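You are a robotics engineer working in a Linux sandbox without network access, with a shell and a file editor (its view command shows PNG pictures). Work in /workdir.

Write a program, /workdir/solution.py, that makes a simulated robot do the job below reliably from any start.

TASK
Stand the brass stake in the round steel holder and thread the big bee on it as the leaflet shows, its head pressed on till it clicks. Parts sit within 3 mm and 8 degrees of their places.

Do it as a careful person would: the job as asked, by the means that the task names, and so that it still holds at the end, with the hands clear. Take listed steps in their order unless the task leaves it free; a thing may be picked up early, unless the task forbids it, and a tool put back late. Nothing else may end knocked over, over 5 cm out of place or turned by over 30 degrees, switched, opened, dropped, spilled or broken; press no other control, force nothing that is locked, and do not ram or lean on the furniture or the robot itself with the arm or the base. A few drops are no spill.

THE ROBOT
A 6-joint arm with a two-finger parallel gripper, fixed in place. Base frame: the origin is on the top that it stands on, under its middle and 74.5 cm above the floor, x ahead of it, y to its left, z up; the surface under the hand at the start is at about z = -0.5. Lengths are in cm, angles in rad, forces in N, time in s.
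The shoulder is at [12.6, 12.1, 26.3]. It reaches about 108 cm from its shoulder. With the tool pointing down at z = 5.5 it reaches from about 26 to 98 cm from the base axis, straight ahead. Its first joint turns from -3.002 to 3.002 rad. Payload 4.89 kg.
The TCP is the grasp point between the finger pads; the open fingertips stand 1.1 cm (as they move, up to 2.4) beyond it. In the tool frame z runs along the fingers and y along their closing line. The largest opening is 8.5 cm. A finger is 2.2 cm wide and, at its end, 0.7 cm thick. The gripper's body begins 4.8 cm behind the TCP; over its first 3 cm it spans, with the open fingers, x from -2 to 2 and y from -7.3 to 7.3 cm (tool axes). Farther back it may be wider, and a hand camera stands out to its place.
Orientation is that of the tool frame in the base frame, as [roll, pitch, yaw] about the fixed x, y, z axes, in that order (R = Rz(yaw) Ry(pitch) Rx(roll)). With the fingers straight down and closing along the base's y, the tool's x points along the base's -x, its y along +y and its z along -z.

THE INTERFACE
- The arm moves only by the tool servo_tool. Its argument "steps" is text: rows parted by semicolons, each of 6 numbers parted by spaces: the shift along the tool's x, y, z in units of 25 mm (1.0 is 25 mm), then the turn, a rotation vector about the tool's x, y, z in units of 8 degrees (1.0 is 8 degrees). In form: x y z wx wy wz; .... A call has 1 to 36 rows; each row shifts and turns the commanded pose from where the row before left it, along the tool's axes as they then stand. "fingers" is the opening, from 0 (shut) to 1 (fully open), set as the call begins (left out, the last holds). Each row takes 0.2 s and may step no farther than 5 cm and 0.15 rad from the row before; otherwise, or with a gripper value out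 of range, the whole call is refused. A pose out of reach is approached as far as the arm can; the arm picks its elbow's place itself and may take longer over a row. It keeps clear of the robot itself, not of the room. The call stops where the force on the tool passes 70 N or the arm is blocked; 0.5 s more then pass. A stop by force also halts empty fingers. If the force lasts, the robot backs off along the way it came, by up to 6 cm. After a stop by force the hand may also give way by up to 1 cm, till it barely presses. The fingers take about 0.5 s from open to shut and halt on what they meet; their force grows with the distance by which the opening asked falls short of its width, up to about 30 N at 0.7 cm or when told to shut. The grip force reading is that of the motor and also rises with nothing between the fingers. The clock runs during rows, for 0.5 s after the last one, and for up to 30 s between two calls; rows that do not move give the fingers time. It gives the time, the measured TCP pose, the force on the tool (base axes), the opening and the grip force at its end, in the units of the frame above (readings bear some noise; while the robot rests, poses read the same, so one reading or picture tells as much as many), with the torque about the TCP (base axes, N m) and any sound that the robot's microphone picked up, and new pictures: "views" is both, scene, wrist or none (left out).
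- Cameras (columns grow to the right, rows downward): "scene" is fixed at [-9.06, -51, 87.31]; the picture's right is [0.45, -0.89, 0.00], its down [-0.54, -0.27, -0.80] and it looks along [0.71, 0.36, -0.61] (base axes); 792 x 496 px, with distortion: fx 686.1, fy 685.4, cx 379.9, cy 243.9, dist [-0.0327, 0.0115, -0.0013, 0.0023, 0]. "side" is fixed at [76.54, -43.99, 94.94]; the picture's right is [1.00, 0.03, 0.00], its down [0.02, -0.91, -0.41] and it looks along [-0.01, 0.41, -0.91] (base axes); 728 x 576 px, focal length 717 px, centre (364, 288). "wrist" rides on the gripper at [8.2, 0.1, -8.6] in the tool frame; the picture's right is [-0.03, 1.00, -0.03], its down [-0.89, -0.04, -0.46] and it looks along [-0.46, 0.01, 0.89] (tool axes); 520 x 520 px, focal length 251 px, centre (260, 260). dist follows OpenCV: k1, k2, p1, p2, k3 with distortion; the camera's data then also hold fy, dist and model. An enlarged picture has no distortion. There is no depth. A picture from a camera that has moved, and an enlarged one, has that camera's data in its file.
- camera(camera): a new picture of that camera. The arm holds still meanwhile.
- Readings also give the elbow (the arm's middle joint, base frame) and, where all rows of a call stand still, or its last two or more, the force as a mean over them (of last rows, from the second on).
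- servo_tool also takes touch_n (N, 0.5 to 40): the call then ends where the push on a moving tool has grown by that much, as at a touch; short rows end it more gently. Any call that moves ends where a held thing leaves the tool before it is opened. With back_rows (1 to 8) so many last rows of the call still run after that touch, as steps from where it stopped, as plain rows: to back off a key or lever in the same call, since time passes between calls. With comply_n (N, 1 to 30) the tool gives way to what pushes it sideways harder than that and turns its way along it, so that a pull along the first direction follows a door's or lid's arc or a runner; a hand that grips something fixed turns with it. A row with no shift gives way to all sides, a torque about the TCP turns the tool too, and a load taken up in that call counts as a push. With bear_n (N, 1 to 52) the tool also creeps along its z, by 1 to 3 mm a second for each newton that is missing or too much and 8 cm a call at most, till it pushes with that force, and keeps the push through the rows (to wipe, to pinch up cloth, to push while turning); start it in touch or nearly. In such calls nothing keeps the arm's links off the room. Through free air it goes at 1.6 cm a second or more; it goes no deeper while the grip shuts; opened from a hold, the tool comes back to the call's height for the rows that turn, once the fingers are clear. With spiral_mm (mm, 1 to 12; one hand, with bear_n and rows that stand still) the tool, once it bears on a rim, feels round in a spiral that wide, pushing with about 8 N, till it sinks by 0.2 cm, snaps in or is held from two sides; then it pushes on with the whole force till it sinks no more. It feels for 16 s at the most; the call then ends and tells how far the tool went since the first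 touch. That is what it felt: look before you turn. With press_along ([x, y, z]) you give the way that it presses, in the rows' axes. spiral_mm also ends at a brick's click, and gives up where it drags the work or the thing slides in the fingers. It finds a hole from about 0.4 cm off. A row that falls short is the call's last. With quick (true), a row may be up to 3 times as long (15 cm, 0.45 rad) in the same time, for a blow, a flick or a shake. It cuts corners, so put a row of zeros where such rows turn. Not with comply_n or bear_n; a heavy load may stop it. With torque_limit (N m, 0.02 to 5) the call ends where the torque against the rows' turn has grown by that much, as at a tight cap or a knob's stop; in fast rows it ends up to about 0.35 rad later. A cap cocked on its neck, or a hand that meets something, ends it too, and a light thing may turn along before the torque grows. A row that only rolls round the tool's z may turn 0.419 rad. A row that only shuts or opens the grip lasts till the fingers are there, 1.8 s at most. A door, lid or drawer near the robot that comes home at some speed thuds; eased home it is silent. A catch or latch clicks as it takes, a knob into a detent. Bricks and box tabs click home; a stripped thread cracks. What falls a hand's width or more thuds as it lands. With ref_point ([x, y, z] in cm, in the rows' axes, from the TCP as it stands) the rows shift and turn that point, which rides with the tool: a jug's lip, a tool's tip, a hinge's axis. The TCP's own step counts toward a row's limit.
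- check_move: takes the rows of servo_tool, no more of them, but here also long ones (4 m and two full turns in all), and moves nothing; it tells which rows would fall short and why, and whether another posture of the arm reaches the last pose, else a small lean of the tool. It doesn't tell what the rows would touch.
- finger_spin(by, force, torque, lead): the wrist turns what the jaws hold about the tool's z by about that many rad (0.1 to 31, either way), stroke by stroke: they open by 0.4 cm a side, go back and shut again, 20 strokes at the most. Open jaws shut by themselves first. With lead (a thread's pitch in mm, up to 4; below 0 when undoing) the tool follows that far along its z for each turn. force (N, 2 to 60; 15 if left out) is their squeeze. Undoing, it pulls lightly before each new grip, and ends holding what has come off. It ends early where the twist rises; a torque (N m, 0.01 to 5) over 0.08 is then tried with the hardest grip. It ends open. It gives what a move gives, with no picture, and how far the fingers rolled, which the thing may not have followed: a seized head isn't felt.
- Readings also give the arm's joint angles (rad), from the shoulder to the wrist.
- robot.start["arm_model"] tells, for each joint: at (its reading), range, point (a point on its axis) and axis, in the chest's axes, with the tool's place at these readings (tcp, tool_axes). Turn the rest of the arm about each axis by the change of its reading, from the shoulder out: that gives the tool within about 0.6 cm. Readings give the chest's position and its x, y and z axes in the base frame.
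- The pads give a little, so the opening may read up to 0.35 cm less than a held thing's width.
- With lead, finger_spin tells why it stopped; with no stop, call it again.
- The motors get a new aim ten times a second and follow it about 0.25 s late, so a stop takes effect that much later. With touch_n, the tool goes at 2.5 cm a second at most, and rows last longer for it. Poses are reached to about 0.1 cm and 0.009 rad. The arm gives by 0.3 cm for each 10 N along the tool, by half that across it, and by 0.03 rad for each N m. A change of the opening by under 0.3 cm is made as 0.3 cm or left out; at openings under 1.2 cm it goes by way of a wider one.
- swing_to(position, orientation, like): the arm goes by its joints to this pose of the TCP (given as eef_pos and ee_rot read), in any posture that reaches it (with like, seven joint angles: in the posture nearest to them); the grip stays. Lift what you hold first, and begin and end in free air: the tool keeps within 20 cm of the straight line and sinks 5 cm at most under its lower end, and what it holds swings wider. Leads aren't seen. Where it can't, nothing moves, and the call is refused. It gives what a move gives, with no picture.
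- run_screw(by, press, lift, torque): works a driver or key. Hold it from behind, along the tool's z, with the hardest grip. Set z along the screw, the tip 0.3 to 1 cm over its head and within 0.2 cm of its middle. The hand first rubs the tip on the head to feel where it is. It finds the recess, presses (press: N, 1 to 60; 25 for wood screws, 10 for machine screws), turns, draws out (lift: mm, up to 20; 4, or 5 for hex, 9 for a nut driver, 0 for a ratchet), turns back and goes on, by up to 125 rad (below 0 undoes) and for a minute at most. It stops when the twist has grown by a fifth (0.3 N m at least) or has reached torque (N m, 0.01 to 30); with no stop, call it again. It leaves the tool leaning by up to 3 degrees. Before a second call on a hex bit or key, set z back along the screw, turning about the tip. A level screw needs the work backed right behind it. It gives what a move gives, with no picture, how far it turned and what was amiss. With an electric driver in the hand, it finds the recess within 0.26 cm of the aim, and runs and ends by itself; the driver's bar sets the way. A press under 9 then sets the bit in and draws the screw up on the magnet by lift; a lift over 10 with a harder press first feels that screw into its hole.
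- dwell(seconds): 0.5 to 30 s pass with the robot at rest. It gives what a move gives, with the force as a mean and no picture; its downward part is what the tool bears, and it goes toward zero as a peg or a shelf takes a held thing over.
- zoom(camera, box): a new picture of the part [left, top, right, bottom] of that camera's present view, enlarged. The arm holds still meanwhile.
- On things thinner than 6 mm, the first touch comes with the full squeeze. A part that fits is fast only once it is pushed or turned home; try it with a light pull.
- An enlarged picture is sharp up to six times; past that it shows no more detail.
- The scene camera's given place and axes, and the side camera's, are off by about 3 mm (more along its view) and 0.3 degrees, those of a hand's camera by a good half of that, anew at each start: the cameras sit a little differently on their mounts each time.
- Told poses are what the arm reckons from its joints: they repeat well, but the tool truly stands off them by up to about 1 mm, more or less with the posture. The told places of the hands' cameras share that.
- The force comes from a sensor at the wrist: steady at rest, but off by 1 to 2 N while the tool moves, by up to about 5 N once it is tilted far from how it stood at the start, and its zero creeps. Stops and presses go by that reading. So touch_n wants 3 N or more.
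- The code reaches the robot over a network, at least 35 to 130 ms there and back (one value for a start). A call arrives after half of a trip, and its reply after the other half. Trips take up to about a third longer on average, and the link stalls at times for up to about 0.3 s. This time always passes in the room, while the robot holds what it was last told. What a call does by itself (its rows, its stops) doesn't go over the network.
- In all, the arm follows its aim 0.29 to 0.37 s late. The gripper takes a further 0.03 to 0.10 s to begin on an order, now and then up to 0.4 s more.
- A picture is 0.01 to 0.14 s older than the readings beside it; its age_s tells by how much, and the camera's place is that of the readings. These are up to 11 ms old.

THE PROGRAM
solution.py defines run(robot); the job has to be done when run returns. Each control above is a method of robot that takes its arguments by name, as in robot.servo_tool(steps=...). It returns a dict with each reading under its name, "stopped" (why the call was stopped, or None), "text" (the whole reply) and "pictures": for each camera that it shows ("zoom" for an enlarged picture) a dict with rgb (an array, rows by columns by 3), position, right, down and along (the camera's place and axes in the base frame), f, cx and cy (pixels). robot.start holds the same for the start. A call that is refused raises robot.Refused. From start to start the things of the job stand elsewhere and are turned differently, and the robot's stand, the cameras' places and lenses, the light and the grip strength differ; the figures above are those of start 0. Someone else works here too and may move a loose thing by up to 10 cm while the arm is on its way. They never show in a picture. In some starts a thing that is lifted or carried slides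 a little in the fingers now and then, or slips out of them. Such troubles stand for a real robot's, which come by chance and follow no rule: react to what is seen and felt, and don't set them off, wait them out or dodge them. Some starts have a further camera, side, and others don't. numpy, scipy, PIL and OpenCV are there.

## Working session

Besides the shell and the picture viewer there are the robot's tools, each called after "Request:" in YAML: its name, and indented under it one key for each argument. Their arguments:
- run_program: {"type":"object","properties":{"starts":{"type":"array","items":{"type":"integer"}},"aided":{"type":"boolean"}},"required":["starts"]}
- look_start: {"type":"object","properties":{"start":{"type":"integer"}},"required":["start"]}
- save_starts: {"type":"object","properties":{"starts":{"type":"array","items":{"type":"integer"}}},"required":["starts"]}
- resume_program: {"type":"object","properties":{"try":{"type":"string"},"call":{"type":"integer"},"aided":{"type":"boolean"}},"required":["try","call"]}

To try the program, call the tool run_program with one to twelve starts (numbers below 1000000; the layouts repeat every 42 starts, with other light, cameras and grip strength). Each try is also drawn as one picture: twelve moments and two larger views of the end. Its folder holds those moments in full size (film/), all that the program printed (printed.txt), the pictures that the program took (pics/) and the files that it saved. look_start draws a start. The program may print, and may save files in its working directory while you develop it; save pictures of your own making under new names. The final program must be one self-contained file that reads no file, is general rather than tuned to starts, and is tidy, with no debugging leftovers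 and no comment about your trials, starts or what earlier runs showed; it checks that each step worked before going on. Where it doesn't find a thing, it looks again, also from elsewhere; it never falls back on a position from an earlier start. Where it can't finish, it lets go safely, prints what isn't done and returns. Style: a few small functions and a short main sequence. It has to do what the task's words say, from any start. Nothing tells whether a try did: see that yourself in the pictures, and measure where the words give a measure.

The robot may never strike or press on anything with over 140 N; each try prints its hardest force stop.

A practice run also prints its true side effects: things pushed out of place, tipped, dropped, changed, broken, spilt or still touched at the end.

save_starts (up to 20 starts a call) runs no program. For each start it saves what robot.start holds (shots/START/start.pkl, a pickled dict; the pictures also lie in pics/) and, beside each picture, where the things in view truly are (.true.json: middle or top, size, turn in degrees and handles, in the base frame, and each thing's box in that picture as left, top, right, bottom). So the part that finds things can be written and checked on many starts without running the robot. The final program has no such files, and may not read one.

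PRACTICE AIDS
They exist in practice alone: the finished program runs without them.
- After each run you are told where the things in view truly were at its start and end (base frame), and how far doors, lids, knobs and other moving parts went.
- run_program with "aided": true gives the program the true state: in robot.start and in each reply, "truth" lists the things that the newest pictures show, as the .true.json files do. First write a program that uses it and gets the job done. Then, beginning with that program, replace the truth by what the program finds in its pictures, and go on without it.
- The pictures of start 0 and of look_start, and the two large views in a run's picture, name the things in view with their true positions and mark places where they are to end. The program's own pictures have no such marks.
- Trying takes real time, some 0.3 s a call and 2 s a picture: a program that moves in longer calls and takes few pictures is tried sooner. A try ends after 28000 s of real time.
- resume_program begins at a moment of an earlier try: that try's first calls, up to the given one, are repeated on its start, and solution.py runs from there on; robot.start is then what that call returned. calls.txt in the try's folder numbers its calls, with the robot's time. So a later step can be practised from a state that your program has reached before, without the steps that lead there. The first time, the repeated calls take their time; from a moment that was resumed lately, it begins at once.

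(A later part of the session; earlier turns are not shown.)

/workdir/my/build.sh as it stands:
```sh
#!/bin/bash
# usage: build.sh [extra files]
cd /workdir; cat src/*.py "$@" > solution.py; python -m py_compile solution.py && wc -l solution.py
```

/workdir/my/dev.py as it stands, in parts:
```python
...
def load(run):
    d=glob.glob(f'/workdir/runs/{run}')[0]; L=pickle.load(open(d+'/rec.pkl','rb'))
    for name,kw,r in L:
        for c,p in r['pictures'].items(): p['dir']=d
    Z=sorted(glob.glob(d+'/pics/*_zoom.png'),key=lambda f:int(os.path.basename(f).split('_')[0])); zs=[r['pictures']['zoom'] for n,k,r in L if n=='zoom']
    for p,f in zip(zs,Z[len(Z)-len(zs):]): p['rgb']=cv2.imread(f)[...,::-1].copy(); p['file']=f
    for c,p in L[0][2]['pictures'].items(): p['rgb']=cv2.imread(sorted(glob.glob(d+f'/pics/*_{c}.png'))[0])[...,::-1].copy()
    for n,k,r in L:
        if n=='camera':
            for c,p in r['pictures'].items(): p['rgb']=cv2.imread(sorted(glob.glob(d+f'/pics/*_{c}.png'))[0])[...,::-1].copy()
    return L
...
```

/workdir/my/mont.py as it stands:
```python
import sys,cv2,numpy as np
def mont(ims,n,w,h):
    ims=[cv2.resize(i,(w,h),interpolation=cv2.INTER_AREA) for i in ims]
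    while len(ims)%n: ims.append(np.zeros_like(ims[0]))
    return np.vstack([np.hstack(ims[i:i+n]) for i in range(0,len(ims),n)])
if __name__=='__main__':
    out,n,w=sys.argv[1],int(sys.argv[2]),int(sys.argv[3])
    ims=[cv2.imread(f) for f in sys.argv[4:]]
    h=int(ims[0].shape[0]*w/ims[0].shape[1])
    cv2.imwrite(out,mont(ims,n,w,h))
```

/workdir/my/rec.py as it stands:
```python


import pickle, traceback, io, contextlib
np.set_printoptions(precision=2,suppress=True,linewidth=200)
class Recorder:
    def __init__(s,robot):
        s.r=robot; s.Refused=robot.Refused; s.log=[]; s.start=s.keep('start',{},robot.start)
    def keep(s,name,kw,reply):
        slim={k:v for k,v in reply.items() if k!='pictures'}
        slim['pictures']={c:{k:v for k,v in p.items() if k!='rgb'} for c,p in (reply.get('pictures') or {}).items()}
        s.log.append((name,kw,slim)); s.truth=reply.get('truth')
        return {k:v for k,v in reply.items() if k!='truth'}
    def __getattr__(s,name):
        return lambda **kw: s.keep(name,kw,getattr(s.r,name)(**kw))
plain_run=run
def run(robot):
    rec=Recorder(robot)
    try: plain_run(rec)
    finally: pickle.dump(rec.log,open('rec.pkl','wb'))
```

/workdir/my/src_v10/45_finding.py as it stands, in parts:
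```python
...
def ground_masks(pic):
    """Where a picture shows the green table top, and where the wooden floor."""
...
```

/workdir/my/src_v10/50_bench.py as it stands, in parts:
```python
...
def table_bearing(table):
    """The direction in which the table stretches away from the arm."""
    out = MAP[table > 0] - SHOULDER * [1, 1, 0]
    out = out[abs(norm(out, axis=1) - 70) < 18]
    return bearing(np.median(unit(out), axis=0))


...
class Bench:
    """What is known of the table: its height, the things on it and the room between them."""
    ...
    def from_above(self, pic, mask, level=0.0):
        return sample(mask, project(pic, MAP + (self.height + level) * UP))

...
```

Request:
run_program:
  starts: [4224,4225,4226,4227,4228,4229,4230,4231,4232,4233,4234,4235]
  aided: false

```text
start 4224: the program ran to its end; ended at 618 s after 356 calls; force stops 0; side effects: bb head on the floor; picture: runs/050_start4224/film.png
truly, at the start (base frame, cm): round steel holder middle [72.5, 26.0, 1.2], turned -60.0 degrees; brass stake middle [80.5, 26.7, 8.1], turned 22.0 degrees; tapered tail bead middle [59.0, 6.0, 0.5], turned -143.0 degrees; flat bead middle [58.3, 27.5, 0.1], turned -75.0 degrees; flat bead middle [74.2, 9.3, 0.1], turned 90.0 degrees; flat bead middle [61.1, 13.2, 0.1], turned -71.0 degrees; pair of large wings middle [67.9, 7.8, 0.2], turned -70.0 degrees; barrel bead middle [63.3, 22.7, 0.3], turned 49.0 degrees; bee head middle [72.0, 15.7, 0.7], turned 110.0 degrees; thumb nut middle [51.7, 15.1, 0.2], turned 148.0 degrees; thumb nut middle [57.0, 18.7, 0.2], turned 67.0 degrees; cutter die middle [37.0, 12.0, 2.0], turned 23.0 degrees; guide plate middle [40.6, 1.9, 0.2], turned 24.0 degrees; can strip middle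 [35.6, 20.7, 0.8], turned 17.0 degrees; strip rest middle [35.6, 20.7, 0.1], turned 17.0 degrees; round punch middle [22.6, 1.5, 2.5], turned 14.0 degrees
truly, at the end (base frame, cm): round steel holder middle [72.5, 26.0, 1.2], turned -60.0 degrees; brass stake middle [72.6, 25.8, 8.1], turned 27.0 degrees; tapered tail bead middle [72.6, 25.8, 8.1], turned -109.0 degrees; flat bead middle [72.6, 25.7, 9.7], turned -75.0 degrees; flat bead middle [72.6, 25.7, 10.8], turned 100.0 degrees; flat bead middle [72.5, 25.7, 11.9], turned -62.0 degrees; pair of large wings middle [72.4, 26.4, 13.1], turned 10.0 degrees; barrel bead middle [72.6, 25.6, 14.3], turned 48.0 degrees; bee head middle [34.2, -3.9, -73.3], turned -81.0 degrees; bee leaflet middle [72.7, 47.5, 12.8], turned 15.0 degrees; wooden stake rest middle [80.6, 26.6, 1.0], turned 22.0 degrees
Setback: the head slipped out of the fingers.
Setback: the head slipped out of the fingers.
Not done: the head is not to be found. Not in place: head.

start 4225: the program ran to its end; ended at 615 s after 355 calls; force stops 0; side effects: none; picture: runs/050_start4225/film.png
truly, at the start (base frame, cm): round steel holder middle [3.7, -88.7, 1.2], turned 72.0 degrees; brass stake middle [19.4, -91.7, 8.1], turned -112.0 degrees; tapered tail bead middle [29.2, -64.6, 0.5], turned -171.0 degrees; flat bead middle [13.3, -89.7, 0.1], turned -6.0 degrees; flat bead middle [16.3, -75.4, 0.1], turned -180.0 degrees; flat bead middle [9.0, -97.4, 0.1], turned 52.0 degrees; pair of large wings middle [4.3, -80.5, 0.2], turned 19.0 degrees; barrel bead middle [12.2, -69.8, 0.3], turned -150.0 degrees; bee head middle [13.8, -81.0, 0.7], turned 167.0 degrees; cutter leaflet middle [35.8, -37.5, 12.8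], turned -86.0 degrees; can strip middle [20.5, -45.3, 0.8], turned -78.0 degrees; round punch middle [18.7, -29.3, 2.5], turned -86.0 degrees; strip rest middle [20.5, -45.3, 0.1], turned -78.0 degrees; round punch middle [14.1, -29.6, 2.5], turned -86.0 degrees; round punch middle [9.6, -29.9, 2.5], turned -86.0 degrees; thumb nut middle [19.9, -62.7, 0.2], turned 20.0 degrees
truly, at the end (base frame, cm): round steel holder middle [3.7, -88.7, 1.2], turned 72.0 degrees; brass stake middle [3.9, -88.6, 8.1], turned -130.0 degrees; tapered tail bead middle [3.9, -88.7, 8.1], turned -74.0 degrees; flat bead middle [4.0, -88.6, 9.6], turned -55.0 degrees; flat bead middle [4.0, -88.6, 10.7], turned 172.0 degrees; flat bead middle [4.0, -88.6, 11.8], turned -153.0 degrees; pair of large wings middle [4.9, -88.7, 13.0], turned -98.0 degrees; barrel bead middle [4.1, -88.5, 14.3], turned -148.0 degrees; bee head middle [4.2, -88.5, 16.8], turned -101.0 degrees; wooden stake rest middle [19.4, -91.5, 1.0], turned -77.0 degrees; thumb nut middle [9.3, -61.5, 0.2], turned -41.0 degrees; bee leaflet middle [37.7, -88.6, 12.8], turned -88.0 degrees
Setback: the fingers met something on their way to the tail bead.

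start 4226: the program ran to its end; ended at 506 s after 299 calls; force stops 0; side effects: none; picture: runs/050_start4226/film.png
truly, at the start (base frame, cm): round steel holder middle [73.7, -1.5, 0.9], turned -11.0 degrees; brass stake middle [86.2, -2.8, 7.8], turned 42.0 degrees; tapered tail bead middle [70.1, -11.7, 0.2], turned 61.0 degrees; flat bead middle [96.3, 5.2, -0.2], turned -9.0 degrees; flat bead middle [65.0, 4.8, -0.2], turned -98.0 degrees; flat bead middle [58.9, -9.9, -0.2], turned -78.0 degrees; pair of large wings middle [85.4, -15.9, -0.1], turned 83.0 degrees; barrel bead middle [72.0, 11.2, 0.0], turned -160.0 degrees; bee head middle [75.4, -14.9, 0.4], turned -21.0 degrees; guide plate middle [39.2, -11.5, -0.1], turned -13.0 degrees; thumb nut middle [57.2, -1.5, -0.1], turned 47.0 degrees; round punch middle [20.9, -7.3, 2.2], turned -9.0 degrees
truly, at the end (base frame, cm): round steel holder middle [73.7, -1.5, 0.9], turned -11.0 degrees; brass stake middle [73.7, -1.7, 7.8], turned 38.0 degrees; tapered tail bead middle [73.7, -1.8, 7.8], turned 66.0 degrees; flat bead middle [73.7, -1.8, 9.4], turned -12.0 degrees; flat bead middle [73.7, -1.8, 10.5], turned -99.0 degrees; flat bead middle [73.7, -1.9, 11.5], turned -68.0 degrees; pair of large wings middle [73.6, -2.7, 12.7], turned 169.0 degrees; barrel bead middle [73.7, -1.9, 14.0], turned -23.0 degrees; bee head middle [73.7, -2.0, 16.5], turned 169.0 degrees; bee leaflet middle [81.3, 22.8, 12.5], turned -11.0 degrees; wooden stake rest middle [86.2, -2.8, 0.7], turned -18.0 degrees; thumb nut middle [59.2, 3.5, -0.1], turned 40.0 degrees; thumb nut middle [57.2, -1.5, -0.1], turned 47.0 degrees
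Setback: the barrel bead slipped out of the fingers.

start 4227: the program ran to its end; ended at 544 s after 308 calls; force stops 0; side effects: none; picture: runs/050_start4227/film.png
truly, at the start (base frame, cm): round steel holder middle [28.6, -91.6, 0.8], turned 31.0 degrees; brass stake middle [17.2, -70.4, 7.7], turned -82.0 degrees; tapered tail bead middle [24.7, -48.0, 0.1], turned -106.0 degrees; flat bead middle [15.8, -62.7, -0.4], turned -148.0 degrees; flat bead middle [31.3, -63.8, -0.4], turned 72.0 degrees; flat bead middle [4.6, -70.5, -0.4], turned 72.0 degrees; pair of large wings middle [17.1, -55.5, -0.3], turned 38.0 degrees; barrel bead middle [33.6, -46.1, -0.1], turned 105.0 degrees; bee head middle [31.2, -77.7, 0.3], turned -47.0 degrees; thumb nut middle [16.8, -47.0, -0.2], turned 43.0 degrees; cutter die middle [14.0, -31.5, 1.6], turned -71.0 degrees; thumb nut middle [5.9, -50.2, -0.2], turned 39.0 degrees; can strip middle [23.5, -29.4, 0.3], turned -82.0 degrees; strip rest middle [23.5, -29.4, -0.3], turned -82.0 degrees; guide plate middle [4.3, -33.4, -0.2], turned -79.0 degrees; cutter leaflet middle [38.3, -19.7, 12.3], turned -81.0 degrees
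truly, at the end (base frame, cm): round steel holder middle [28.6, -91.6, 0.8], turned 31.0 degrees; brass stake middle [28.6, -91.8, 7.7], turned -72.0 degrees; tapered tail bead middle [28.6, -91.9, 7.7], turned 118.0 degrees; flat bead middle [28.6, -92.0, 11.4], turned 82.0 degrees; flat bead middle [28.6, -91.9, 10.3], turned -70.0 degrees; flat bead middle [28.6, -91.9, 9.2], turned -40.0 degrees; pair of large wings middle [29.2, -91.4, 12.6], turned -40.0 degrees; barrel bead middle [28.7, -92.1, 13.8], turned 50.0 degrees; bee head middle [28.6, -92.2, 16.3], turned -40.0 degrees; bee leaflet middle [47.6, -72.5, 12.3], turned -82.0 degrees; wooden stake rest middle [16.9, -70.5, 0.6], turned -80.0 degrees
Setback: the barrel bead slipped out of the fingers.
Setback: the barrel bead slipped out of the fingers.

start 4228: the program ran to its end; ended at 412 s after 252 calls; force stops 0; side effects: none; picture: runs/050_start4228/film.png
truly, at the start (base frame, cm): round steel holder middle [74.4, -10.0, 1.3], turned 129.0 degrees; brass stake middle [94.5, -0.1, 8.2], turned -11.0 degrees; tapered tail bead middle [59.1, -16.8, 0.6], turned 32.0 degrees; flat bead middle [100.7, -6.3, 0.1], turned -142.0 degrees; flat bead middle [87.5, -16.0, 0.1], turned 171.0 degrees; flat bead middle [83.0, 2.1, 0.1], turned 135.0 degrees; pair of large wings middle [68.3, 3.2, 0.2], turned 140.0 degrees; barrel bead middle [78.4, -2.1, 0.4], turned -63.0 degrees; bee head middle [86.9, -22.5, 0.8], turned -83.0 degrees; guide plate middle [42.3, -13.3, 0.3], turned -16.0 degrees; thumb nut middle [62.6, -10.5, 0.3], turned 64.0 degrees; round punch middle [25.9, -10.1, 2.6], turned -11.0 degrees
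truly, at the end (base frame, cm): round steel holder middle [74.4, -10.0, 1.3], turned 129.0 degrees; brass stake middle [74.4, -10.2, 8.2], turned -20.0 degrees; tapered tail bead middle [74.4, -10.3, 8.2], turned 37.0 degrees; flat bead middle [74.3, -10.3, 9.7], turned -32.0 degrees; flat bead middle [74.3, -10.4, 10.8], turned 170.0 degrees; flat bead middle [74.3, -10.4, 11.9], turned 126.0 degrees; pair of large wings middle [74.1, -11.2, 13.0], turned 160.0 degrees; barrel bead middle [74.3, -10.5, 14.3], turned -95.0 degrees; bee head middle [74.3, -10.6, 16.8], turned 160.0 degrees; thumb nut middle [62.6, -10.5, 0.3], turned 64.0 degrees; thumb nut middle [63.8, -0.3, 0.3], turned 63.0 degrees; wooden stake rest middle [94.5, -0.2, 1.1], turned -11.0 degrees; bee leaflet middle [89.6, 17.8, 12.8], turned -9.0 degrees; guide plate middle [42.3, -13.3, 0.3], turned -16.0 degrees

start 4229: the program ran to its end; ended at 387 s after 246 calls; force stops 0; side effects: none; picture: runs/050_start4229/film.png
truly, at the start (base frame, cm): round steel holder middle [26.1, -57.0, 0.9], turned -54.0 degrees; brass stake middle [27.4, -68.8, 7.8], turned -96.0 degrees; tapered tail bead middle [15.7, -54.9, 0.2], turned -50.0 degrees; flat bead middle [5.2, -52.4, -0.2], turned 92.0 degrees; flat bead middle [16.4, -68.3, -0.2], turned -136.0 degrees; flat bead middle [20.6, -48.3, -0.2], turned 78.0 degrees; pair of large wings middle [21.4, -83.3, -0.1], turned 160.0 degrees; barrel bead middle [31.1, -78.1, 0.0], turned 57.0 degrees; bee head middle [27.8, -46.0, 0.4], turned 75.0 degrees; thumb nut middle [8.2, -44.8, -0.1], turned 53.0 degrees; thumb nut middle [20.3, -40.0, -0.1], turned -14.0 degrees; cutter die middle [12.7, -30.5, 1.7],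 turned -85.0 degrees; guide plate middle [2.5, -33.7, -0.1], turned -96.0 degrees; can strip middle [24.6, -28.3, 0.5], turned -80.0 degrees; strip rest middle [24.6, -28.3, -0.2], turned -80.0 degrees; wooden stake rest middle [27.2, -69.0, 0.7], turned -109.0 degrees
truly, at the end (base frame, cm): round steel holder middle [26.1, -57.0, 0.9], turned -54.0 degrees; brass stake middle [26.1, -57.2, 7.8], turned -96.0 degrees; tapered tail bead middle [26.0, -57.3, 7.8], turned -42.0 degrees; flat bead middle [26.0, -57.3, 9.4], turned 120.0 degrees; flat bead middle [26.0, -57.4, 10.4], turned -126.0 degrees; flat bead middle [26.0, -57.4, 11.5], turned 89.0 degrees; pair of large wings middle [25.2, -57.6, 12.7], turned 102.0 degrees; barrel bead middle [26.0, -57.5, 14.0], turned 58.0 degrees; bee head middle [26.0, -57.5, 16.5], turned 103.0 degrees; bee leaflet middle [49.4, -69.8, 12.5], turned -78.0 degrees; wooden stake rest middle [27.3, -68.9, 0.7], turned -109.0 degrees; thumb nut middle [20.3, -40.0, -0.1], turned -14.0 degrees; thumb nut middle [8.2, -44.8, -0.1], turned 53.0 degrees; can strip middle [24.6, -28.3, 0.5], turned -80.0 degrees; strip rest middle [24.6, -28.3, -0.2], turned -80.0 degrees; cutter die middle [12.7, -30.5, 1.7], turned -85.0 degrees

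start 4230: the simulator could not run this start; take another

start 4231: the program ran to its end; ended at 10 s after 7 calls; force stops 0; side effects: none; picture: runs/050_start4231/film.png
truly, at the start (base frame, cm): round steel holder middle [13.9, -70.3, 1.4], turned -70.0 degrees; brass stake middle [1.6, -73.6, 8.2], turned -76.0 degrees; tapered tail bead middle [20.3, -76.3, 0.7], turned -70.0 degrees; flat bead middle [-5.0, -56.4, 0.2], turned 88.0 degrees; flat bead middle [12.8, -58.3, 0.2], turned -80.0 degrees; flat bead middle [-1.4, -65.4, 0.2], turned 24.0 degrees; pair of large wings middle [13.7, -89.8, 0.3], turned 110.0 degrees; barrel bead middle [18.1, -64.3, 0.5], turned 35.0 degrees; bee head middle [9.4, -77.3, 0.9], turned -17.0 degrees; cutter leaflet middle [31.3, -28.1, 12.9], turned -86.0 degrees; round punch middle [14.2, -19.9, 2.7], turned -86.0 degrees; round punch middle [9.6, -20.3, 2.7], turned -86.0 degrees; can strip middle [13.9, -37.6, 0.9], turned -68.0 degrees; strip rest middle [13.9, -37.6, 0.3], turned -68.0 degrees; round punch middle [5.0, -20.7, 2.7], turned -86.0 degrees; punch stand middle [2.7, -20.8, 0.5], turned -86.0 degrees
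truly, at the end (base frame, cm): round steel holder middle [13.9, -70.3, 1.4], turned -70.0 degrees; brass stake middle [1.6, -73.6, 8.2], turned -76.0 degrees; tapered tail bead middle [20.3, -76.3, 0.7], turned -70.0 degrees; flat bead middle [-5.0, -56.4, 0.2], turned 88.0 degrees; flat bead middle [12.8, -58.3, 0.2], turned -80.0 degrees; flat bead middle [-1.4, -65.4, 0.2], turned 24.0 degrees; pair of large wings middle [13.7, -89.8, 0.3], turned 110.0 degrees; barrel bead middle [18.1, -64.3, 0.5], turned 35.0 degrees; bee head middle [9.4, -77.3, 0.9], turned -17.0 degrees; can strip middle [13.9, -37.6, 0.9], turned -68.0 degrees; cutter die middle [3.1, -38.7, 2.2], turned -75.0 degrees; strip rest middle [13.9, -37.6, 0.3], turned -68.0 degrees; cutter leaflet middle [31.3, -28.1, 12.9], turned -86.0 degrees; round punch middle [9.6, -20.3, 2.7], turned -86.0 degrees; round punch middle [5.0, -20.7, 2.7], turned -86.0 degrees; round punch middle [14.2, -19.9, 2.7], turned -86.0 degrees
Not done: the arm cannot get there. Not in place: stake, tail bead, yellow flat bead, black flat bead, yellow flat bead, pair of wings, barrel bead, head.

start 4232: the program ran to its end; ended at 491 s after 278 calls; force stops 0; side effects: none; picture: runs/050_start4232/film.png
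truly, at the start (base frame, cm): round steel holder middle [68.2, 2.9, 0.9], turned -20.0 degrees; brass stake middle [77.3, 3.4, 7.8], turned -24.0 degrees; tapered tail bead middle [59.3, -5.3, 0.2], turned -128.0 degrees; flat bead middle [76.9, -5.3, -0.3], turned 57.0 degrees; flat bead middle [87.3, 4.0, -0.3], turned -102.0 degrees; flat bead middle [75.3, -10.3, -0.3], turned 149.0 degrees; pair of large wings middle [67.9, -16.7, -0.2], turned -166.0 degrees; barrel bead middle [57.7, 11.3, 0.0], turned -62.0 degrees; bee head middle [79.2, -20.2, 0.4], turned -10.0 degrees; thumb nut middle [47.2, -9.8, -0.1], turned 94.0 degrees; thumb nut middle [53.6, 1.8, -0.1], turned 39.0 degrees; guide plate middle [31.9, -5.4, -0.1], turned -10.0 degrees; cutter die middle [34.1, 2.7, 1.7], turned -14.0 degrees
truly, at the end (base frame, cm): round steel holder middle [68.2, 2.9, 0.9], turned -20.0 degrees; brass stake middle [68.2, 2.7, 7.8], turned -24.0 degrees; tapered tail bead middle [68.1, 2.6, 7.8], turned -114.0 degrees; flat bead middle [68.1, 2.6, 9.3], turned 114.0 degrees; flat bead middle [68.1, 2.5, 10.4], turned -102.0 degrees; flat bead middle [68.1, 2.5, 11.5], turned 159.0 degrees; pair of large wings middle [68.0, 1.6, 12.6], turned 170.0 degrees; barrel bead middle [68.1, 2.4, 13.9], turned -71.0 degrees; bee head middle [68.1, 2.3, 16.4], turned 169.0 degrees; wooden stake rest middle [77.3, 3.2, 0.7], turned -22.0 degrees; thumb nut middle [53.6, 1.8, -0.1], turned 39.0 degrees; bee leaflet middle [76.3, 23.4, 12.5], turned -11.0 degrees; thumb nut middle [47.2, -9.8, -0.1], turned 94.0 degrees
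Setback: the head is no longer where it was seen.

start 4233: the program ran to its end; ended at 538 s after 336 calls; force stops 0; side effects: none; picture: runs/050_start4233/film.png
truly, at the start (base frame, cm): round steel holder middle [18.7, -75.6, 1.5], turned -79.0 degrees; brass stake middle [21.9, -91.2, 8.4], turned -71.0 degrees; tapered tail bead middle [5.5, -72.2, 0.8], turned -135.0 degrees; flat bead middle [17.2, -66.1, 0.4], turned -58.0 degrees; flat bead middle [5.9, -83.4, 0.4], turned -169.0 degrees; flat bead middle [22.7, -100.2, 0.4], turned 17.0 degrees; pair of large wings middle [-2.2, -65.9, 0.5], turned 61.0 degrees; barrel bead middle [25.3, -63.9, 0.6], turned -93.0 degrees; bee head middle [1.0, -86.6, 1.0], turned -25.0 degrees; thumb nut middle [8.8, -62.8, 0.5], turned 5.0 degrees
truly, at the end (base frame, cm): round steel holder middle [18.7, -75.6, 1.5], turned -79.0 degrees; brass stake middle [18.5, -75.5, 8.4], turned -72.0 degrees; tapered tail bead middle [18.5, -75.5, 8.4], turned -122.0 degrees; flat bead middle [18.5, -75.5, 9.9], turned -58.0 degrees; flat bead middle [18.4, -75.5, 11.0], turned -160.0 degrees; flat bead middle [18.3, -75.4, 12.1], turned -137.0 degrees; pair of large wings middle [19.1, -75.4, 13.3], turned -90.0 degrees; barrel bead middle [18.3, -75.4, 14.6], turned -104.0 degrees; bee head middle [18.2, -75.4, 17.1], turned -91.0 degrees; bee leaflet middle [38.4, -87.6, 13.1], turned -92.0 degrees; wooden stake rest middle [21.8, -91.3, 1.3], turned -73.0 degrees; thumb nut middle [18.7, -60.9, 0.5], turned 4.0 degrees; thumb nut middle [8.8, -62.8, 0.5], turned 5.0 degrees
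Setback: the yellow flat bead is no longer where it was seen.

start 4234: the program ran to its end; ended at 474 s after 255 calls; force stops 0; side effects: none; picture: runs/050_start4234/film.png
truly, at the start (base frame, cm): round steel holder middle [13.6, -90.3, 1.3], turned -45.0 degrees; brass stake middle [22.7, -75.2, 8.2], turned -43.0 degrees; tapered tail bead middle [14.1, -70.6, 0.6], turned 52.0 degrees; flat bead middle [30.3, -49.9, 0.1], turned 79.0 degrees; flat bead middle [33.4, -75.3, 0.1], turned 100.0 degrees; flat bead middle [24.1, -62.2, 0.1], turned -147.0 degrees; pair of large wings middle [7.6, -63.4, 0.2], turned -175.0 degrees; barrel bead middle [27.9, -69.2, 0.4], turned 124.0 degrees; bee head middle [16.1, -78.3, 0.8], turned -1.0 degrees; cutter leaflet middle [37.2, -23.5, 12.8], turned -76.0 degrees; can strip middle [20.6, -33.8, 0.8], turned -81.0 degrees; thumb nut middle [16.7, -56.5, 0.3], turned -8.0 degrees; strip rest middle [20.6, -33.8, 0.2], turned -81.0 degrees; cutter die middle [12.8, -36.9, 2.1], turned -76.0 degrees; bee leaflet middle [48.1, -66.2, 12.8], turned -75.0 degrees; thumb nut middle [9.3, -57.9, 0.3], turned 7.0 degrees
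truly, at the end (base frame, cm): round steel holder middle [13.6, -90.3, 1.3], turned -45.0 degrees; brass stake middle [13.7, -90.1, 8.2], turned -44.0 degrees; tapered tail bead middle [13.7, -90.1, 8.2], turned -63.0 degrees; flat bead middle [13.8, -90.1, 9.7], turned 27.0 degrees; flat bead middle [13.8, -90.0, 10.8], turned -9.0 degrees; flat bead middle [13.9, -90.0, 11.9], turned 114.0 degrees; pair of large wings middle [13.8, -90.8, 13.1], turned 170.0 degrees; barrel bead middle [13.9, -89.9, 14.3], turned 16.0 degrees; bee head middle [14.0, -89.9, 16.8], turned 169.0 degrees; wooden stake rest middle [22.7, -75.1, 1.1], turned -87.0 degrees; thumb nut middle [9.3, -57.9, 0.3], turned 7.0 degrees; thumb nut middle [16.7, -56.5, 0.3], turned -8.0 degrees; bee leaflet middle [48.1, -66.2, 12.8], turned -75.0 degrees

start 4235: the program ran to its end; ended at 387 s after 249 calls; force stops 0; side effects: none; picture: runs/050_start4235/film.png
truly, at the start (base frame, cm): round steel holder middle [22.5, -63.1, 0.9], turned -65.0 degrees; brass stake middle [23.9, -74.8, 7.8], turned 7.0 degrees; tapered tail bead middle [32.3, -81.5, 0.2], turned 171.0 degrees; flat bead middle [13.2, -72.0, -0.2], turned -43.0 degrees; flat bead middle [13.2, -57.7, -0.2], turned -2.0 degrees; flat bead middle [16.4, -85.7, -0.2], turned 161.0 degrees; pair of large wings middle [27.5, -93.1, -0.2], turned -131.0 degrees; barrel bead middle [4.9, -54.6, 0.0], turned -175.0 degrees; bee head middle [9.2, -67.0, 0.4], turned 169.0 degrees
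truly, at the end (base frame, cm): round steel holder middle [22.5, -63.1, 0.9], turned -65.0 degrees; brass stake middle [22.4, -63.3, 7.8], turned 8.0 degrees; tapered tail bead middle [22.4, -63.3, 7.8], turned 173.0 degrees; flat bead middle [22.3, -63.4, 11.5], turned -32.0 degrees; flat bead middle [22.4, -63.4, 10.4], turned 10.0 degrees; flat bead middle [22.4, -63.3, 9.3], turned 162.0 degrees; pair of large wings middle [21.5, -63.4, 12.7], turned 91.0 degrees; barrel bead middle [22.2, -63.5, 14.0], turned -154.0 degrees; bee head middle [22.2, -63.5, 16.4], turned 90.0 degrees; wooden stake rest middle [23.8, -74.7, 0.7], turned -54.0 degrees; thumb nut middle [16.1, -51.0, -0.1], turned -36.0 degrees; thumb nut middle [25.2, -49.5, -0.1], turned -33.0 degrees; bee leaflet middle [48.0, -66.2, 12.5], turned -80.0 degrees; cutter die middle [13.7, -33.6, 1.7], turned -80.0 degrees; can strip middle [22.7, -33.6, 0.4], turned -78.0 degrees; guide plate middle [1.5, -37.7, -0.1], turned -63.0 degrees
```

```bash
cd /workdir/runs; cut -c1-600 050_start4231/calls.txt; ls 050_start4231 050_start4231/pics; echo; cut -c1-200 050_start4224/calls.txt | sed -n 205,300p | grep -v zoom | cut -c1-170
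```

```text
1 0.1 s camera
2 0.2 s camera
3 1.7 s servo_tool
4 4.9 s servo_tool
5 6.7 s servo_tool
6 7.8 s servo_tool
7 9.6 s servo_tool
050_start4231:
calls.txt
film
film.png
pics
printed.txt
solution.py

050_start4231/pics:
000_scene.json
000_scene.png
000_side.json
000_side.png
000_wrist.json
000_wrist.png
001_wrist.json
001_wrist.png
002_scene.json
002_scene.png

205 370.9 s servo_tool
206 372.3 s servo_tool
207 373.8 s servo_tool
209 375.6 s servo_tool
211 378.5 s servo_tool
212 381.8 s servo_tool
214 385.7 s servo_tool
215 388.1 s servo_tool
216 389.6 s servo_tool
217 391.4 s servo_tool
218 394.9 s servo_tool
219 396.3 s servo_tool
221 398.1 s servo_tool
224 400.6 s servo_tool
225 402.8 s servo_tool
226 404.2 s servo_tool
227 405.6 s servo_tool
228 407.0 s servo_tool
230 408.8 s servo_tool
232 414.1 s servo_tool
233 418.6 s servo_tool
235 424.3 s servo_tool
236 427.2 s servo_tool
238 429.2 s servo_tool
239 431.6 s servo_tool
240 433.2 s servo_tool
241 435.1 s servo_tool
242 438.9 s servo_tool
244 440.4 s servo_tool
245 442.2 s servo_tool
246 443.6 s servo_tool
247 445.7 s servo_tool
248 448.4 s servo_tool
249 453.8 s servo_tool
251 456.9 s servo_tool
252 463.8 s servo_tool
254 465.8 s servo_tool
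255 468.3 s servo_tool
256 469.7 s servo_tool
257 471.5 s servo_tool
258 476.3 s servo_tool
260 477.9 s servo_tool
261 479.8 s servo_tool
262 481.2 s servo_tool
263 483.2 s servo_tool
264 485.8 s servo_tool
265 490.2 s servo_tool
267 492.2 s servo_tool
268 494.6 s servo_tool
269 496.1 s servo_tool
270 497.9 s servo_tool
271 501.4 s servo_tool
272 502.9 s servo_tool
273 504.7 s servo_tool
274 506.5 s servo_tool
275 509.0 s servo_tool
281 511.9 s servo_tool
282 514.7 s servo_tool
287 519.1 s servo_tool
288 521.7 s servo_tool
290 523.9 s servo_tool
291 526.5 s servo_tool
293 529.1 s servo_tool
294 533.0 s servo_tool
300 537.6 s servo_tool
```

View /workdir/runs/050_start4231/film.png

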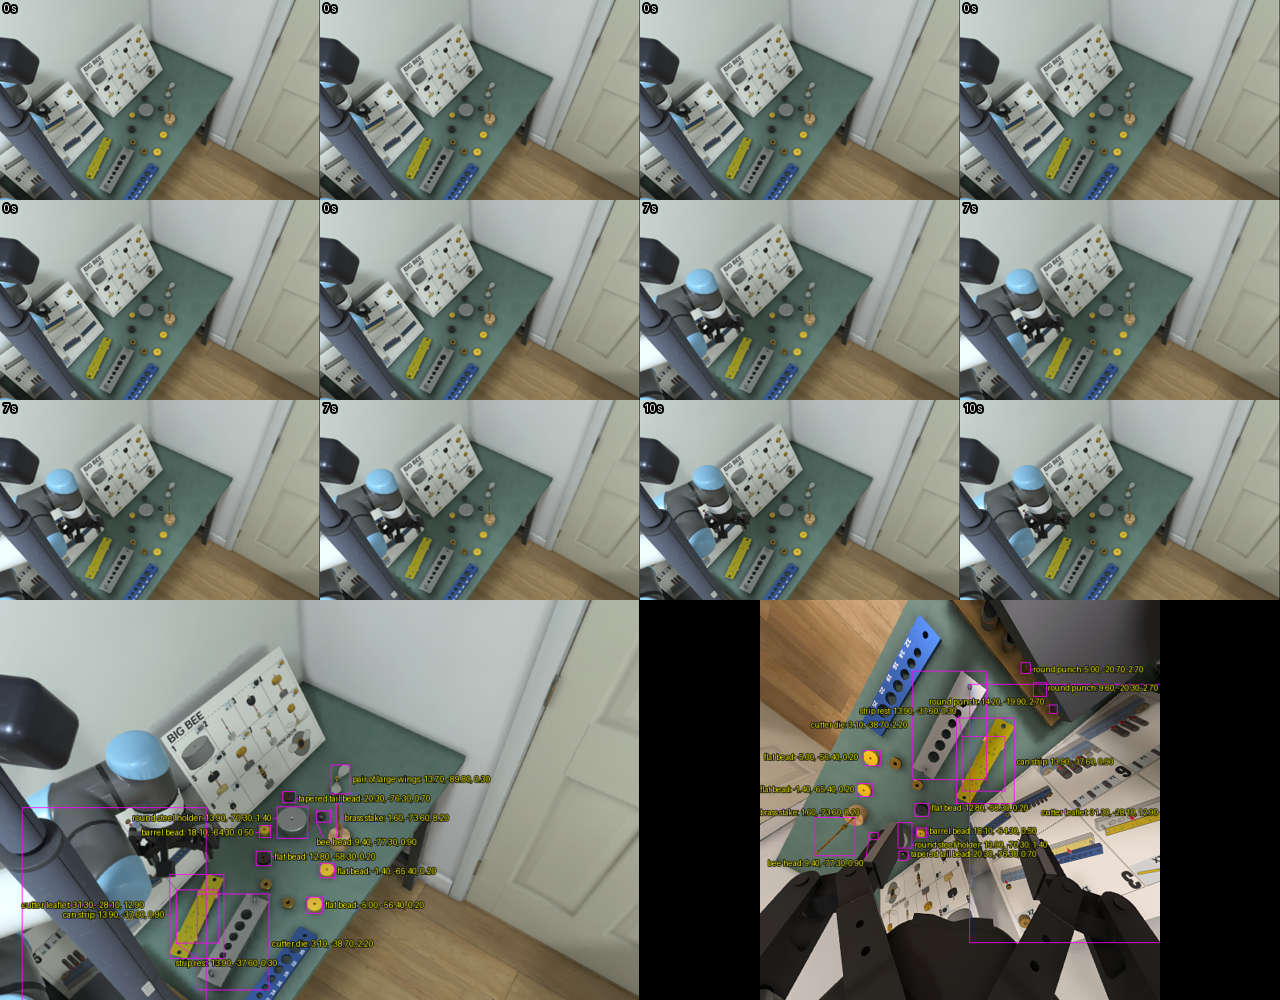

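```bash
cd /workdir; my/build.sh my/rec.py; cat runs/050_start4231/pics/000_scene.json; cat shots/31/pics/*scene.json | head -c 600
```

```text
1371 solution.py
{"position": [-44.27, -13.1, 115.65], "right": [-0.7827, -0.6224, 0.0], "down": [-0.4941, 0.6214, -0.6081], "along": [0.3784, -0.4759, -0.7939], "f": 679.3, "cx": 411.7, "cy": 249.8, "fy": 677.8, "dist": [0.012, -0.0214, -0.0013, -0.0002, 0], "model": "radial", "age_s": 0.024}{"position": [25.37, -26.49, 77.99], "right": [-0.9387, 0.3447, 0.0], "down": [0.2842, 0.774, -0.5659], "along": [-0.195, -0.5312, -0.8245], "f": 658.2, "cx": 392.5, "cy": 239.2, "fy": 658.6, "dist": [-0.0044, 0.0035, -0.0, -0.0001, 0], "model": "radial", "age_s": 0.026}
```

Request:
run_program:
  starts: [4231,4224]
  aided: true

```text
start 4231: the program ran to its end; ended at 10 s after 7 calls; force stops 0; side effects: none; picture: runs/051_start4231/film.png
truly, at the start (base frame, cm): round steel holder middle [13.9, -70.3, 1.4], turned -70.0 degrees; brass stake middle [1.6, -73.6, 8.2], turned -76.0 degrees; tapered tail bead middle [20.3, -76.3, 0.7], turned -70.0 degrees; flat bead middle [-5.0, -56.4, 0.2], turned 88.0 degrees; flat bead middle [12.8, -58.3, 0.2], turned -80.0 degrees; flat bead middle [-1.4, -65.4, 0.2], turned 24.0 degrees; pair of large wings middle [13.7, -89.8, 0.3], turned 110.0 degrees; barrel bead middle [18.1, -64.3, 0.5], turned 35.0 degrees; bee head middle [9.4, -77.3, 0.9], turned -17.0 degrees; cutter leaflet middle [31.3, -28.1, 12.9], turned -86.0 degrees; round punch middle [14.2, -19.9, 2.7], turned -86.0 degrees; round punch middle [9.6, -20.3, 2.7], turned -86.0 degrees; can strip middle [13.9, -37.6, 0.9], turned -68.0 degrees; strip rest middle [13.9, -37.6, 0.3],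 turned -68.0 degrees; round punch middle [5.0, -20.7, 2.7], turned -86.0 degrees; punch stand middle [2.7, -20.8, 0.5], turned -86.0 degrees
truly, at the end (base frame, cm): round steel holder middle [13.9, -70.3, 1.4], turned -70.0 degrees; brass stake middle [1.6, -73.6, 8.2], turned -76.0 degrees; tapered tail bead middle [20.3, -76.3, 0.7], turned -70.0 degrees; flat bead middle [-5.0, -56.4, 0.2], turned 88.0 degrees; flat bead middle [12.8, -58.3, 0.2], turned -80.0 degrees; flat bead middle [-1.4, -65.4, 0.2], turned 24.0 degrees; pair of large wings middle [13.7, -89.8, 0.3], turned 110.0 degrees; barrel bead middle [18.1, -64.3, 0.5], turned 35.0 degrees; bee head middle [9.4, -77.3, 0.9], turned -17.0 degrees; can strip middle [13.9, -37.6, 0.9], turned -68.0 degrees; cutter die middle [3.1, -38.7, 2.2], turned -75.0 degrees; strip rest middle [13.9, -37.6, 0.3], turned -68.0 degrees; cutter leaflet middle [31.3, -28.1, 12.9], turned -86.0 degrees; round punch middle [9.6, -20.3, 2.7], turned -86.0 degrees; round punch middle [5.0, -20.7, 2.7], turned -86.0 degrees; round punch middle [14.2, -19.9, 2.7], turned -86.0 degrees
Not done: the arm cannot get there. Not in place: stake, tail bead, yellow flat bead, black flat bead, yellow flat bead, pair of wings, barrel bead, head.

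start 4224: the program ran to its end; ended at 411 s after 233 calls; force stops 0; side effects: none; picture: runs/051_start4224/film.png
truly, at the start (base frame, cm): round steel holder middle [72.5, 26.0, 1.2], turned -60.0 degrees; brass stake middle [80.5, 26.7, 8.1], turned 22.0 degrees; tapered tail bead middle [59.0, 6.0, 0.5], turned -143.0 degrees; flat bead middle [58.3, 27.5, 0.1], turned -75.0 degrees; flat bead middle [74.2, 9.3, 0.1], turned 90.0 degrees; flat bead middle [61.1, 13.2, 0.1], turned -71.0 degrees; pair of large wings middle [67.9, 7.8, 0.2], turned -70.0 degrees; barrel bead middle [63.3, 22.7, 0.3], turned 49.0 degrees; bee head middle [72.0, 15.7, 0.7], turned 110.0 degrees; thumb nut middle [51.7, 15.1, 0.2], turned 148.0 degrees; thumb nut middle [57.0, 18.7, 0.2], turned 67.0 degrees; cutter die middle [37.0, 12.0, 2.0], turned 23.0 degrees; guide plate middle [40.6, 1.9, 0.2], turned 24.0 degrees; can strip middle [35.6, 20.7, 0.8], turned 17.0 degrees; strip rest middle [35.6, 20.7, 0.1], turned 17.0 degrees; round punch middle [22.6, 1.5, 2.5], turned 14.0 degrees
truly, at the end (base frame, cm): round steel holder middle [72.5, 26.0, 1.2], turned -60.0 degrees; brass stake middle [72.7, 26.2, 8.1], turned 22.0 degrees; tapered tail bead middle [72.7, 26.2, 8.1], turned -161.0 degrees; flat bead middle [72.8, 26.2, 9.7], turned -74.0 degrees; flat bead middle [72.8, 26.2, 10.8], turned 100.0 degrees; flat bead middle [72.8, 26.2, 11.8], turned -62.0 degrees; pair of large wings middle [72.7, 27.1, 13.0], turned 10.0 degrees; barrel bead middle [72.8, 26.3, 14.3], turned 149.0 degrees; bee head middle [72.9, 26.4, 16.8], turned 9.0 degrees; wooden stake rest middle [80.6, 26.6, 1.0], turned 22.0 degrees; thumb nut middle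 [57.0, 18.7, 0.2], turned 67.0 degrees; bee leaflet middle [72.7, 47.5, 12.8], turned 15.0 degrees; thumb nut middle [51.7, 15.1, 0.2], turned 148.0 degrees
```

```bash
cd /workdir/my; cat > t1.py <<'EOF'
from dev import *
L=load('051_start4231')
for n,k,r in L: print(n,k.get('steps','').count(';')+1,r['text'][:620].replace('\n',' | ') if n!='camera' else '');print()
sc=L[2][2]['pictures']['scene'];b=Bench(None);tb=ground_masks(sc)[0];m=b.from_above(sc,tb);print(np.degrees(table_bearing(m)))
cv2.imwrite('o.png',np.hstack([sc['rgb'][...,::-1],cv2.cvtColor(tb*255,cv2.COLOR_GRAY2BGR)]))
EOF
python t1.py
```

```text
start 1 clock: 0.0 | eef_pos: [28.82, -25.97, 25.89] | ee_rot: [-3.142, 0.0, 3.141] | wrist_force: [0.0, 0.0, 0.0] | moment: [0.0, 0.0, 0.0] | grip_width: 8.51 | grasp_force: 0.1 | joint angles: [-1.248, -0.328, 0.0, 2.332, 2.004, 1.571, -1.246] | elbow: [2.31, 13.2, 66.51] | chest position: [0.0, 0.0, 26.29] | chest axes: [[1.0, 0.0, 0.0], [0.0, 1.0, 0.0], [0.0, 0.0, 1.0]]

camera 1 

camera 1 

servo_tool 3 clock: 1.7 | eef_pos: [28.84, -25.95, 31.02] | ee_rot: [-3.142, 0.0, 3.141] | wrist_force: [0.2, 0.9, -0.6] | moment: [-0.14, 0.03, 0.01] | grip_width: 8.51 | grasp_force: 0.1 | joint angles: [-1.246, -0.384, 0.0, 2.225, 1.841, 1.571, -1.246] | elbow: [1.6, 15.3, 65.7] | joints allow a turn about the tool's z of: [4.189, -1.745] | chest position: [0.0, 0.0, 26.29] | chest axes: [[1.0, 0.0, 0.0], [0.0, 1.0, 0.0], [0.0, 0.0, 1.0]]

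servo_tool 13 clock: 4.8 | eef_pos: [8.86, -34.38, 31.0] | ee_rot: [-3.138, 0.003, 2.504] | wrist_force: [0.3, 0.3, -0.4] | moment: [-0.03, 0.05, 0.0] | grip_width: 8.51 | grasp_force: 0.0 | joint angles: [-1.887, -0.387, 0.0, 2.229, 1.845, 1.569, -1.251] | elbow: [11.69, 15.1, 65.59] | out of reach, approached as far as the arm can: row 12 (row 12: the arm would meet the robot's body; short by 2.2 cm and 0.07 rad) | joints allow a turn about the tool's z of: [4.189, -1.745] | chest position: [0.0, 0.0, 26.29] | chest axes: [[1.0, 0.0, 0.0], [0.0, 1.0, 0.0], [0.0, 0.0, 1.0]]

servo_tool 5 clock: 6.6 | eef_pos: [9.56, -34.39, 30.98] | ee_rot: [-3.138, 0.003, 2.504] | wrist_force: [0.1, 1.0, -0.8] | mean force: [0.39, 1.07, -0.75] | moment: [-0.15, 0.01, 0.0] | grip_width: 8.51 | grasp_force: 0.0 | joint angles: [-1.868, -0.386, 0.0, 2.229, 1.847, 1.569, -1.23] | elbow: [11.3, 15.1, 65.71] | joints allow a turn about the tool's z of: [4.189, -1.745] | chest position: [0.0, 0.0, 26.29] | chest axes: [[1.0, 0.0, 0.0], [0.0, 1.0, 0.0], [0.0, 0.0, 1.0]]

servo_tool 12 clock: 7.8 | eef_pos: [9.06, -37.56, 30.97] | ee_rot: [-3.126, 0.017, 2.346] | wrist_force: [0.6, 1.3, 0.0] | moment: [-0.19, 0.1, 0.0] | grip_width: 8.51 | grasp_force: 0.0 | joint angles: [-1.859, -0.305, 0.0, 2.183, 1.901, 1.562, -1.063] | elbow: [10.3, 12.0, 66.8] | out of reach, approached as far as the arm can: row 2 (row 2: the arm would meet the robot's body; short by 1.9 cm and 0.105 rad) | joints allow a turn about the tool's z of: [4.014, -1.92] | chest position: [0.0, 0.0, 26.29] | chest axes: [[1.0, 0.0, 0.0], [0.0, 1.0, 0.0], [0.0, 0.0, 1.0]]

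servo_tool 5 clock: 9.6 | eef_pos: [9.06, -37.55, 30.97] | ee_rot: [-3.126, 0.019, 2.346] | wrist_force: [0.4, 1.1, 0.1] | moment: [-0.15, 0.07, -0.01] | grip_width: 8.51 | grasp_force: 0.1 | joint angles: [-1.859, -0.305, 0.0, 2.185, 1.901, 1.562, -1.063] | elbow: [10.31, 12.09, 66.82] | joints allow a turn about the tool's z of: [4.014, -1.92] | chest position: [0.0, 0.0, 26.29] | chest axes: [[1.0, 0.0, 0.0], [0.0, 1.0, 0.0], [0.0, 0.0, 1.0]]

-88.989910780425
```

View /workdir/my/o.png

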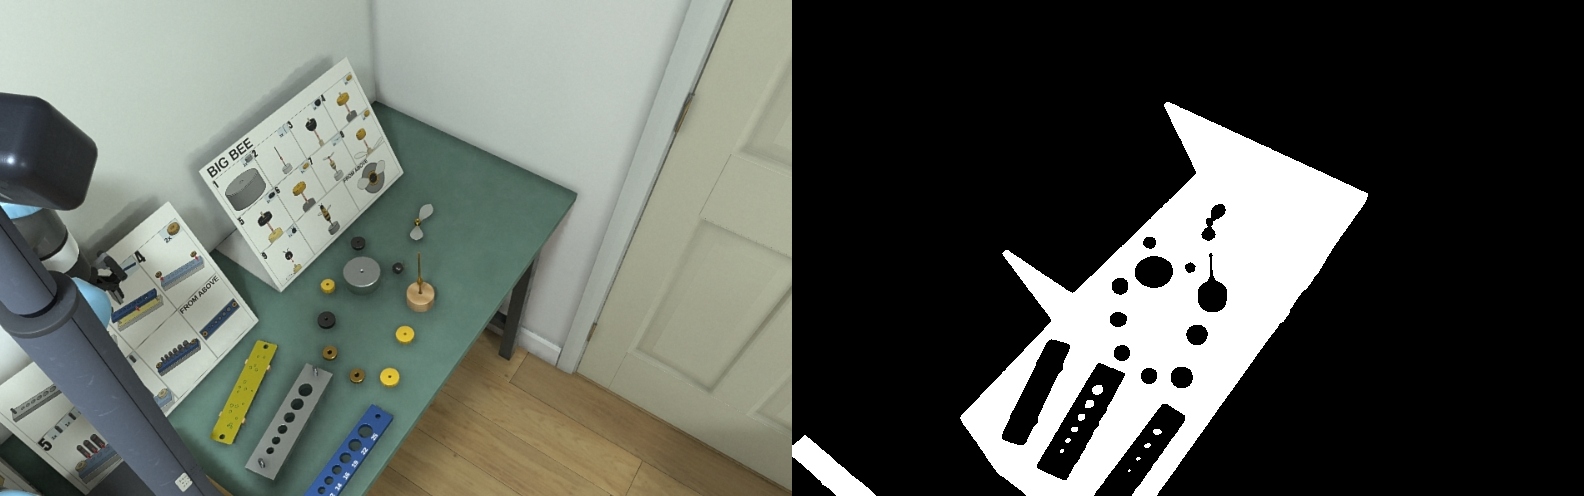

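Request:
save_starts:
  starts: [4231,7013,12345,23456,34567,45678,56789,67890,78901,89012,123456,234567,345678,456789,567890,678901,789012,890123,901234,999999]

```text
shots/4231: start.pkl, pics/000_scene.true.json, pics/000_wrist.true.json, pics/000_side.true.json
shots/7013: start.pkl, pics/000_scene.true.json, pics/000_wrist.true.json, pics/000_side.true.json
shots/12345: start.pkl, pics/000_scene.true.json, pics/000_wrist.true.json, pics/000_side.true.json
shots/23456: start.pkl, pics/000_scene.true.json, pics/000_wrist.true.json, pics/000_side.true.json
shots/34567: start.pkl, pics/000_scene.true.json, pics/000_wrist.true.json, pics/000_side.true.json
shots/45678: start.pkl, pics/000_scene.true.json, pics/000_wrist.true.json, pics/000_side.true.json
shots/56789: start.pkl, pics/000_scene.true.json, pics/000_wrist.true.json, pics/000_side.true.json
shots/67890: start.pkl, pics/000_scene.true.json, pics/000_wrist.true.json, pics/000_side.true.json
shots/78901: start.pkl, pics/000_scene.true.json, pics/000_wrist.true.json, pics/000_side.true.json
shots/89012: start.pkl, pics/000_scene.true.json, pics/000_wrist.true.json, pics/000_side.true.json
shots/123456: start.pkl, pics/000_scene.true.json, pics/000_wrist.true.json, pics/000_side.true.json
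shots/234567: start.pkl, pics/000_scene.true.json, pics/000_wrist.true.json, pics/000_side.true.json
shots/345678: start.pkl, pics/000_scene.true.json, pics/000_wrist.true.json, pics/000_side.true.json
shots/456789: start.pkl, pics/000_scene.true.json, pics/000_wrist.true.json, pics/000_side.true.json
shots/567890: start.pkl, pics/000_scene.true.json, pics/000_wrist.true.json, pics/000_side.true.json
shots/678901: start.pkl, pics/000_scene.true.json, pics/000_wrist.true.json, pics/000_side.true.json
shots/789012: start.pkl, pics/000_scene.true.json, pics/000_wrist.true.json, pics/000_side.true.json
shots/890123: start.pkl, pics/000_scene.true.json, pics/000_wrist.true.json, pics/000_side.true.json
shots/901234: start.pkl, pics/000_scene.true.json, pics/000_wrist.true.json, pics/000_side.true.json
shots/999999: start.pkl, pics/000_scene.true.json, pics/000_wrist.true.json, pics/000_side.true.json
```

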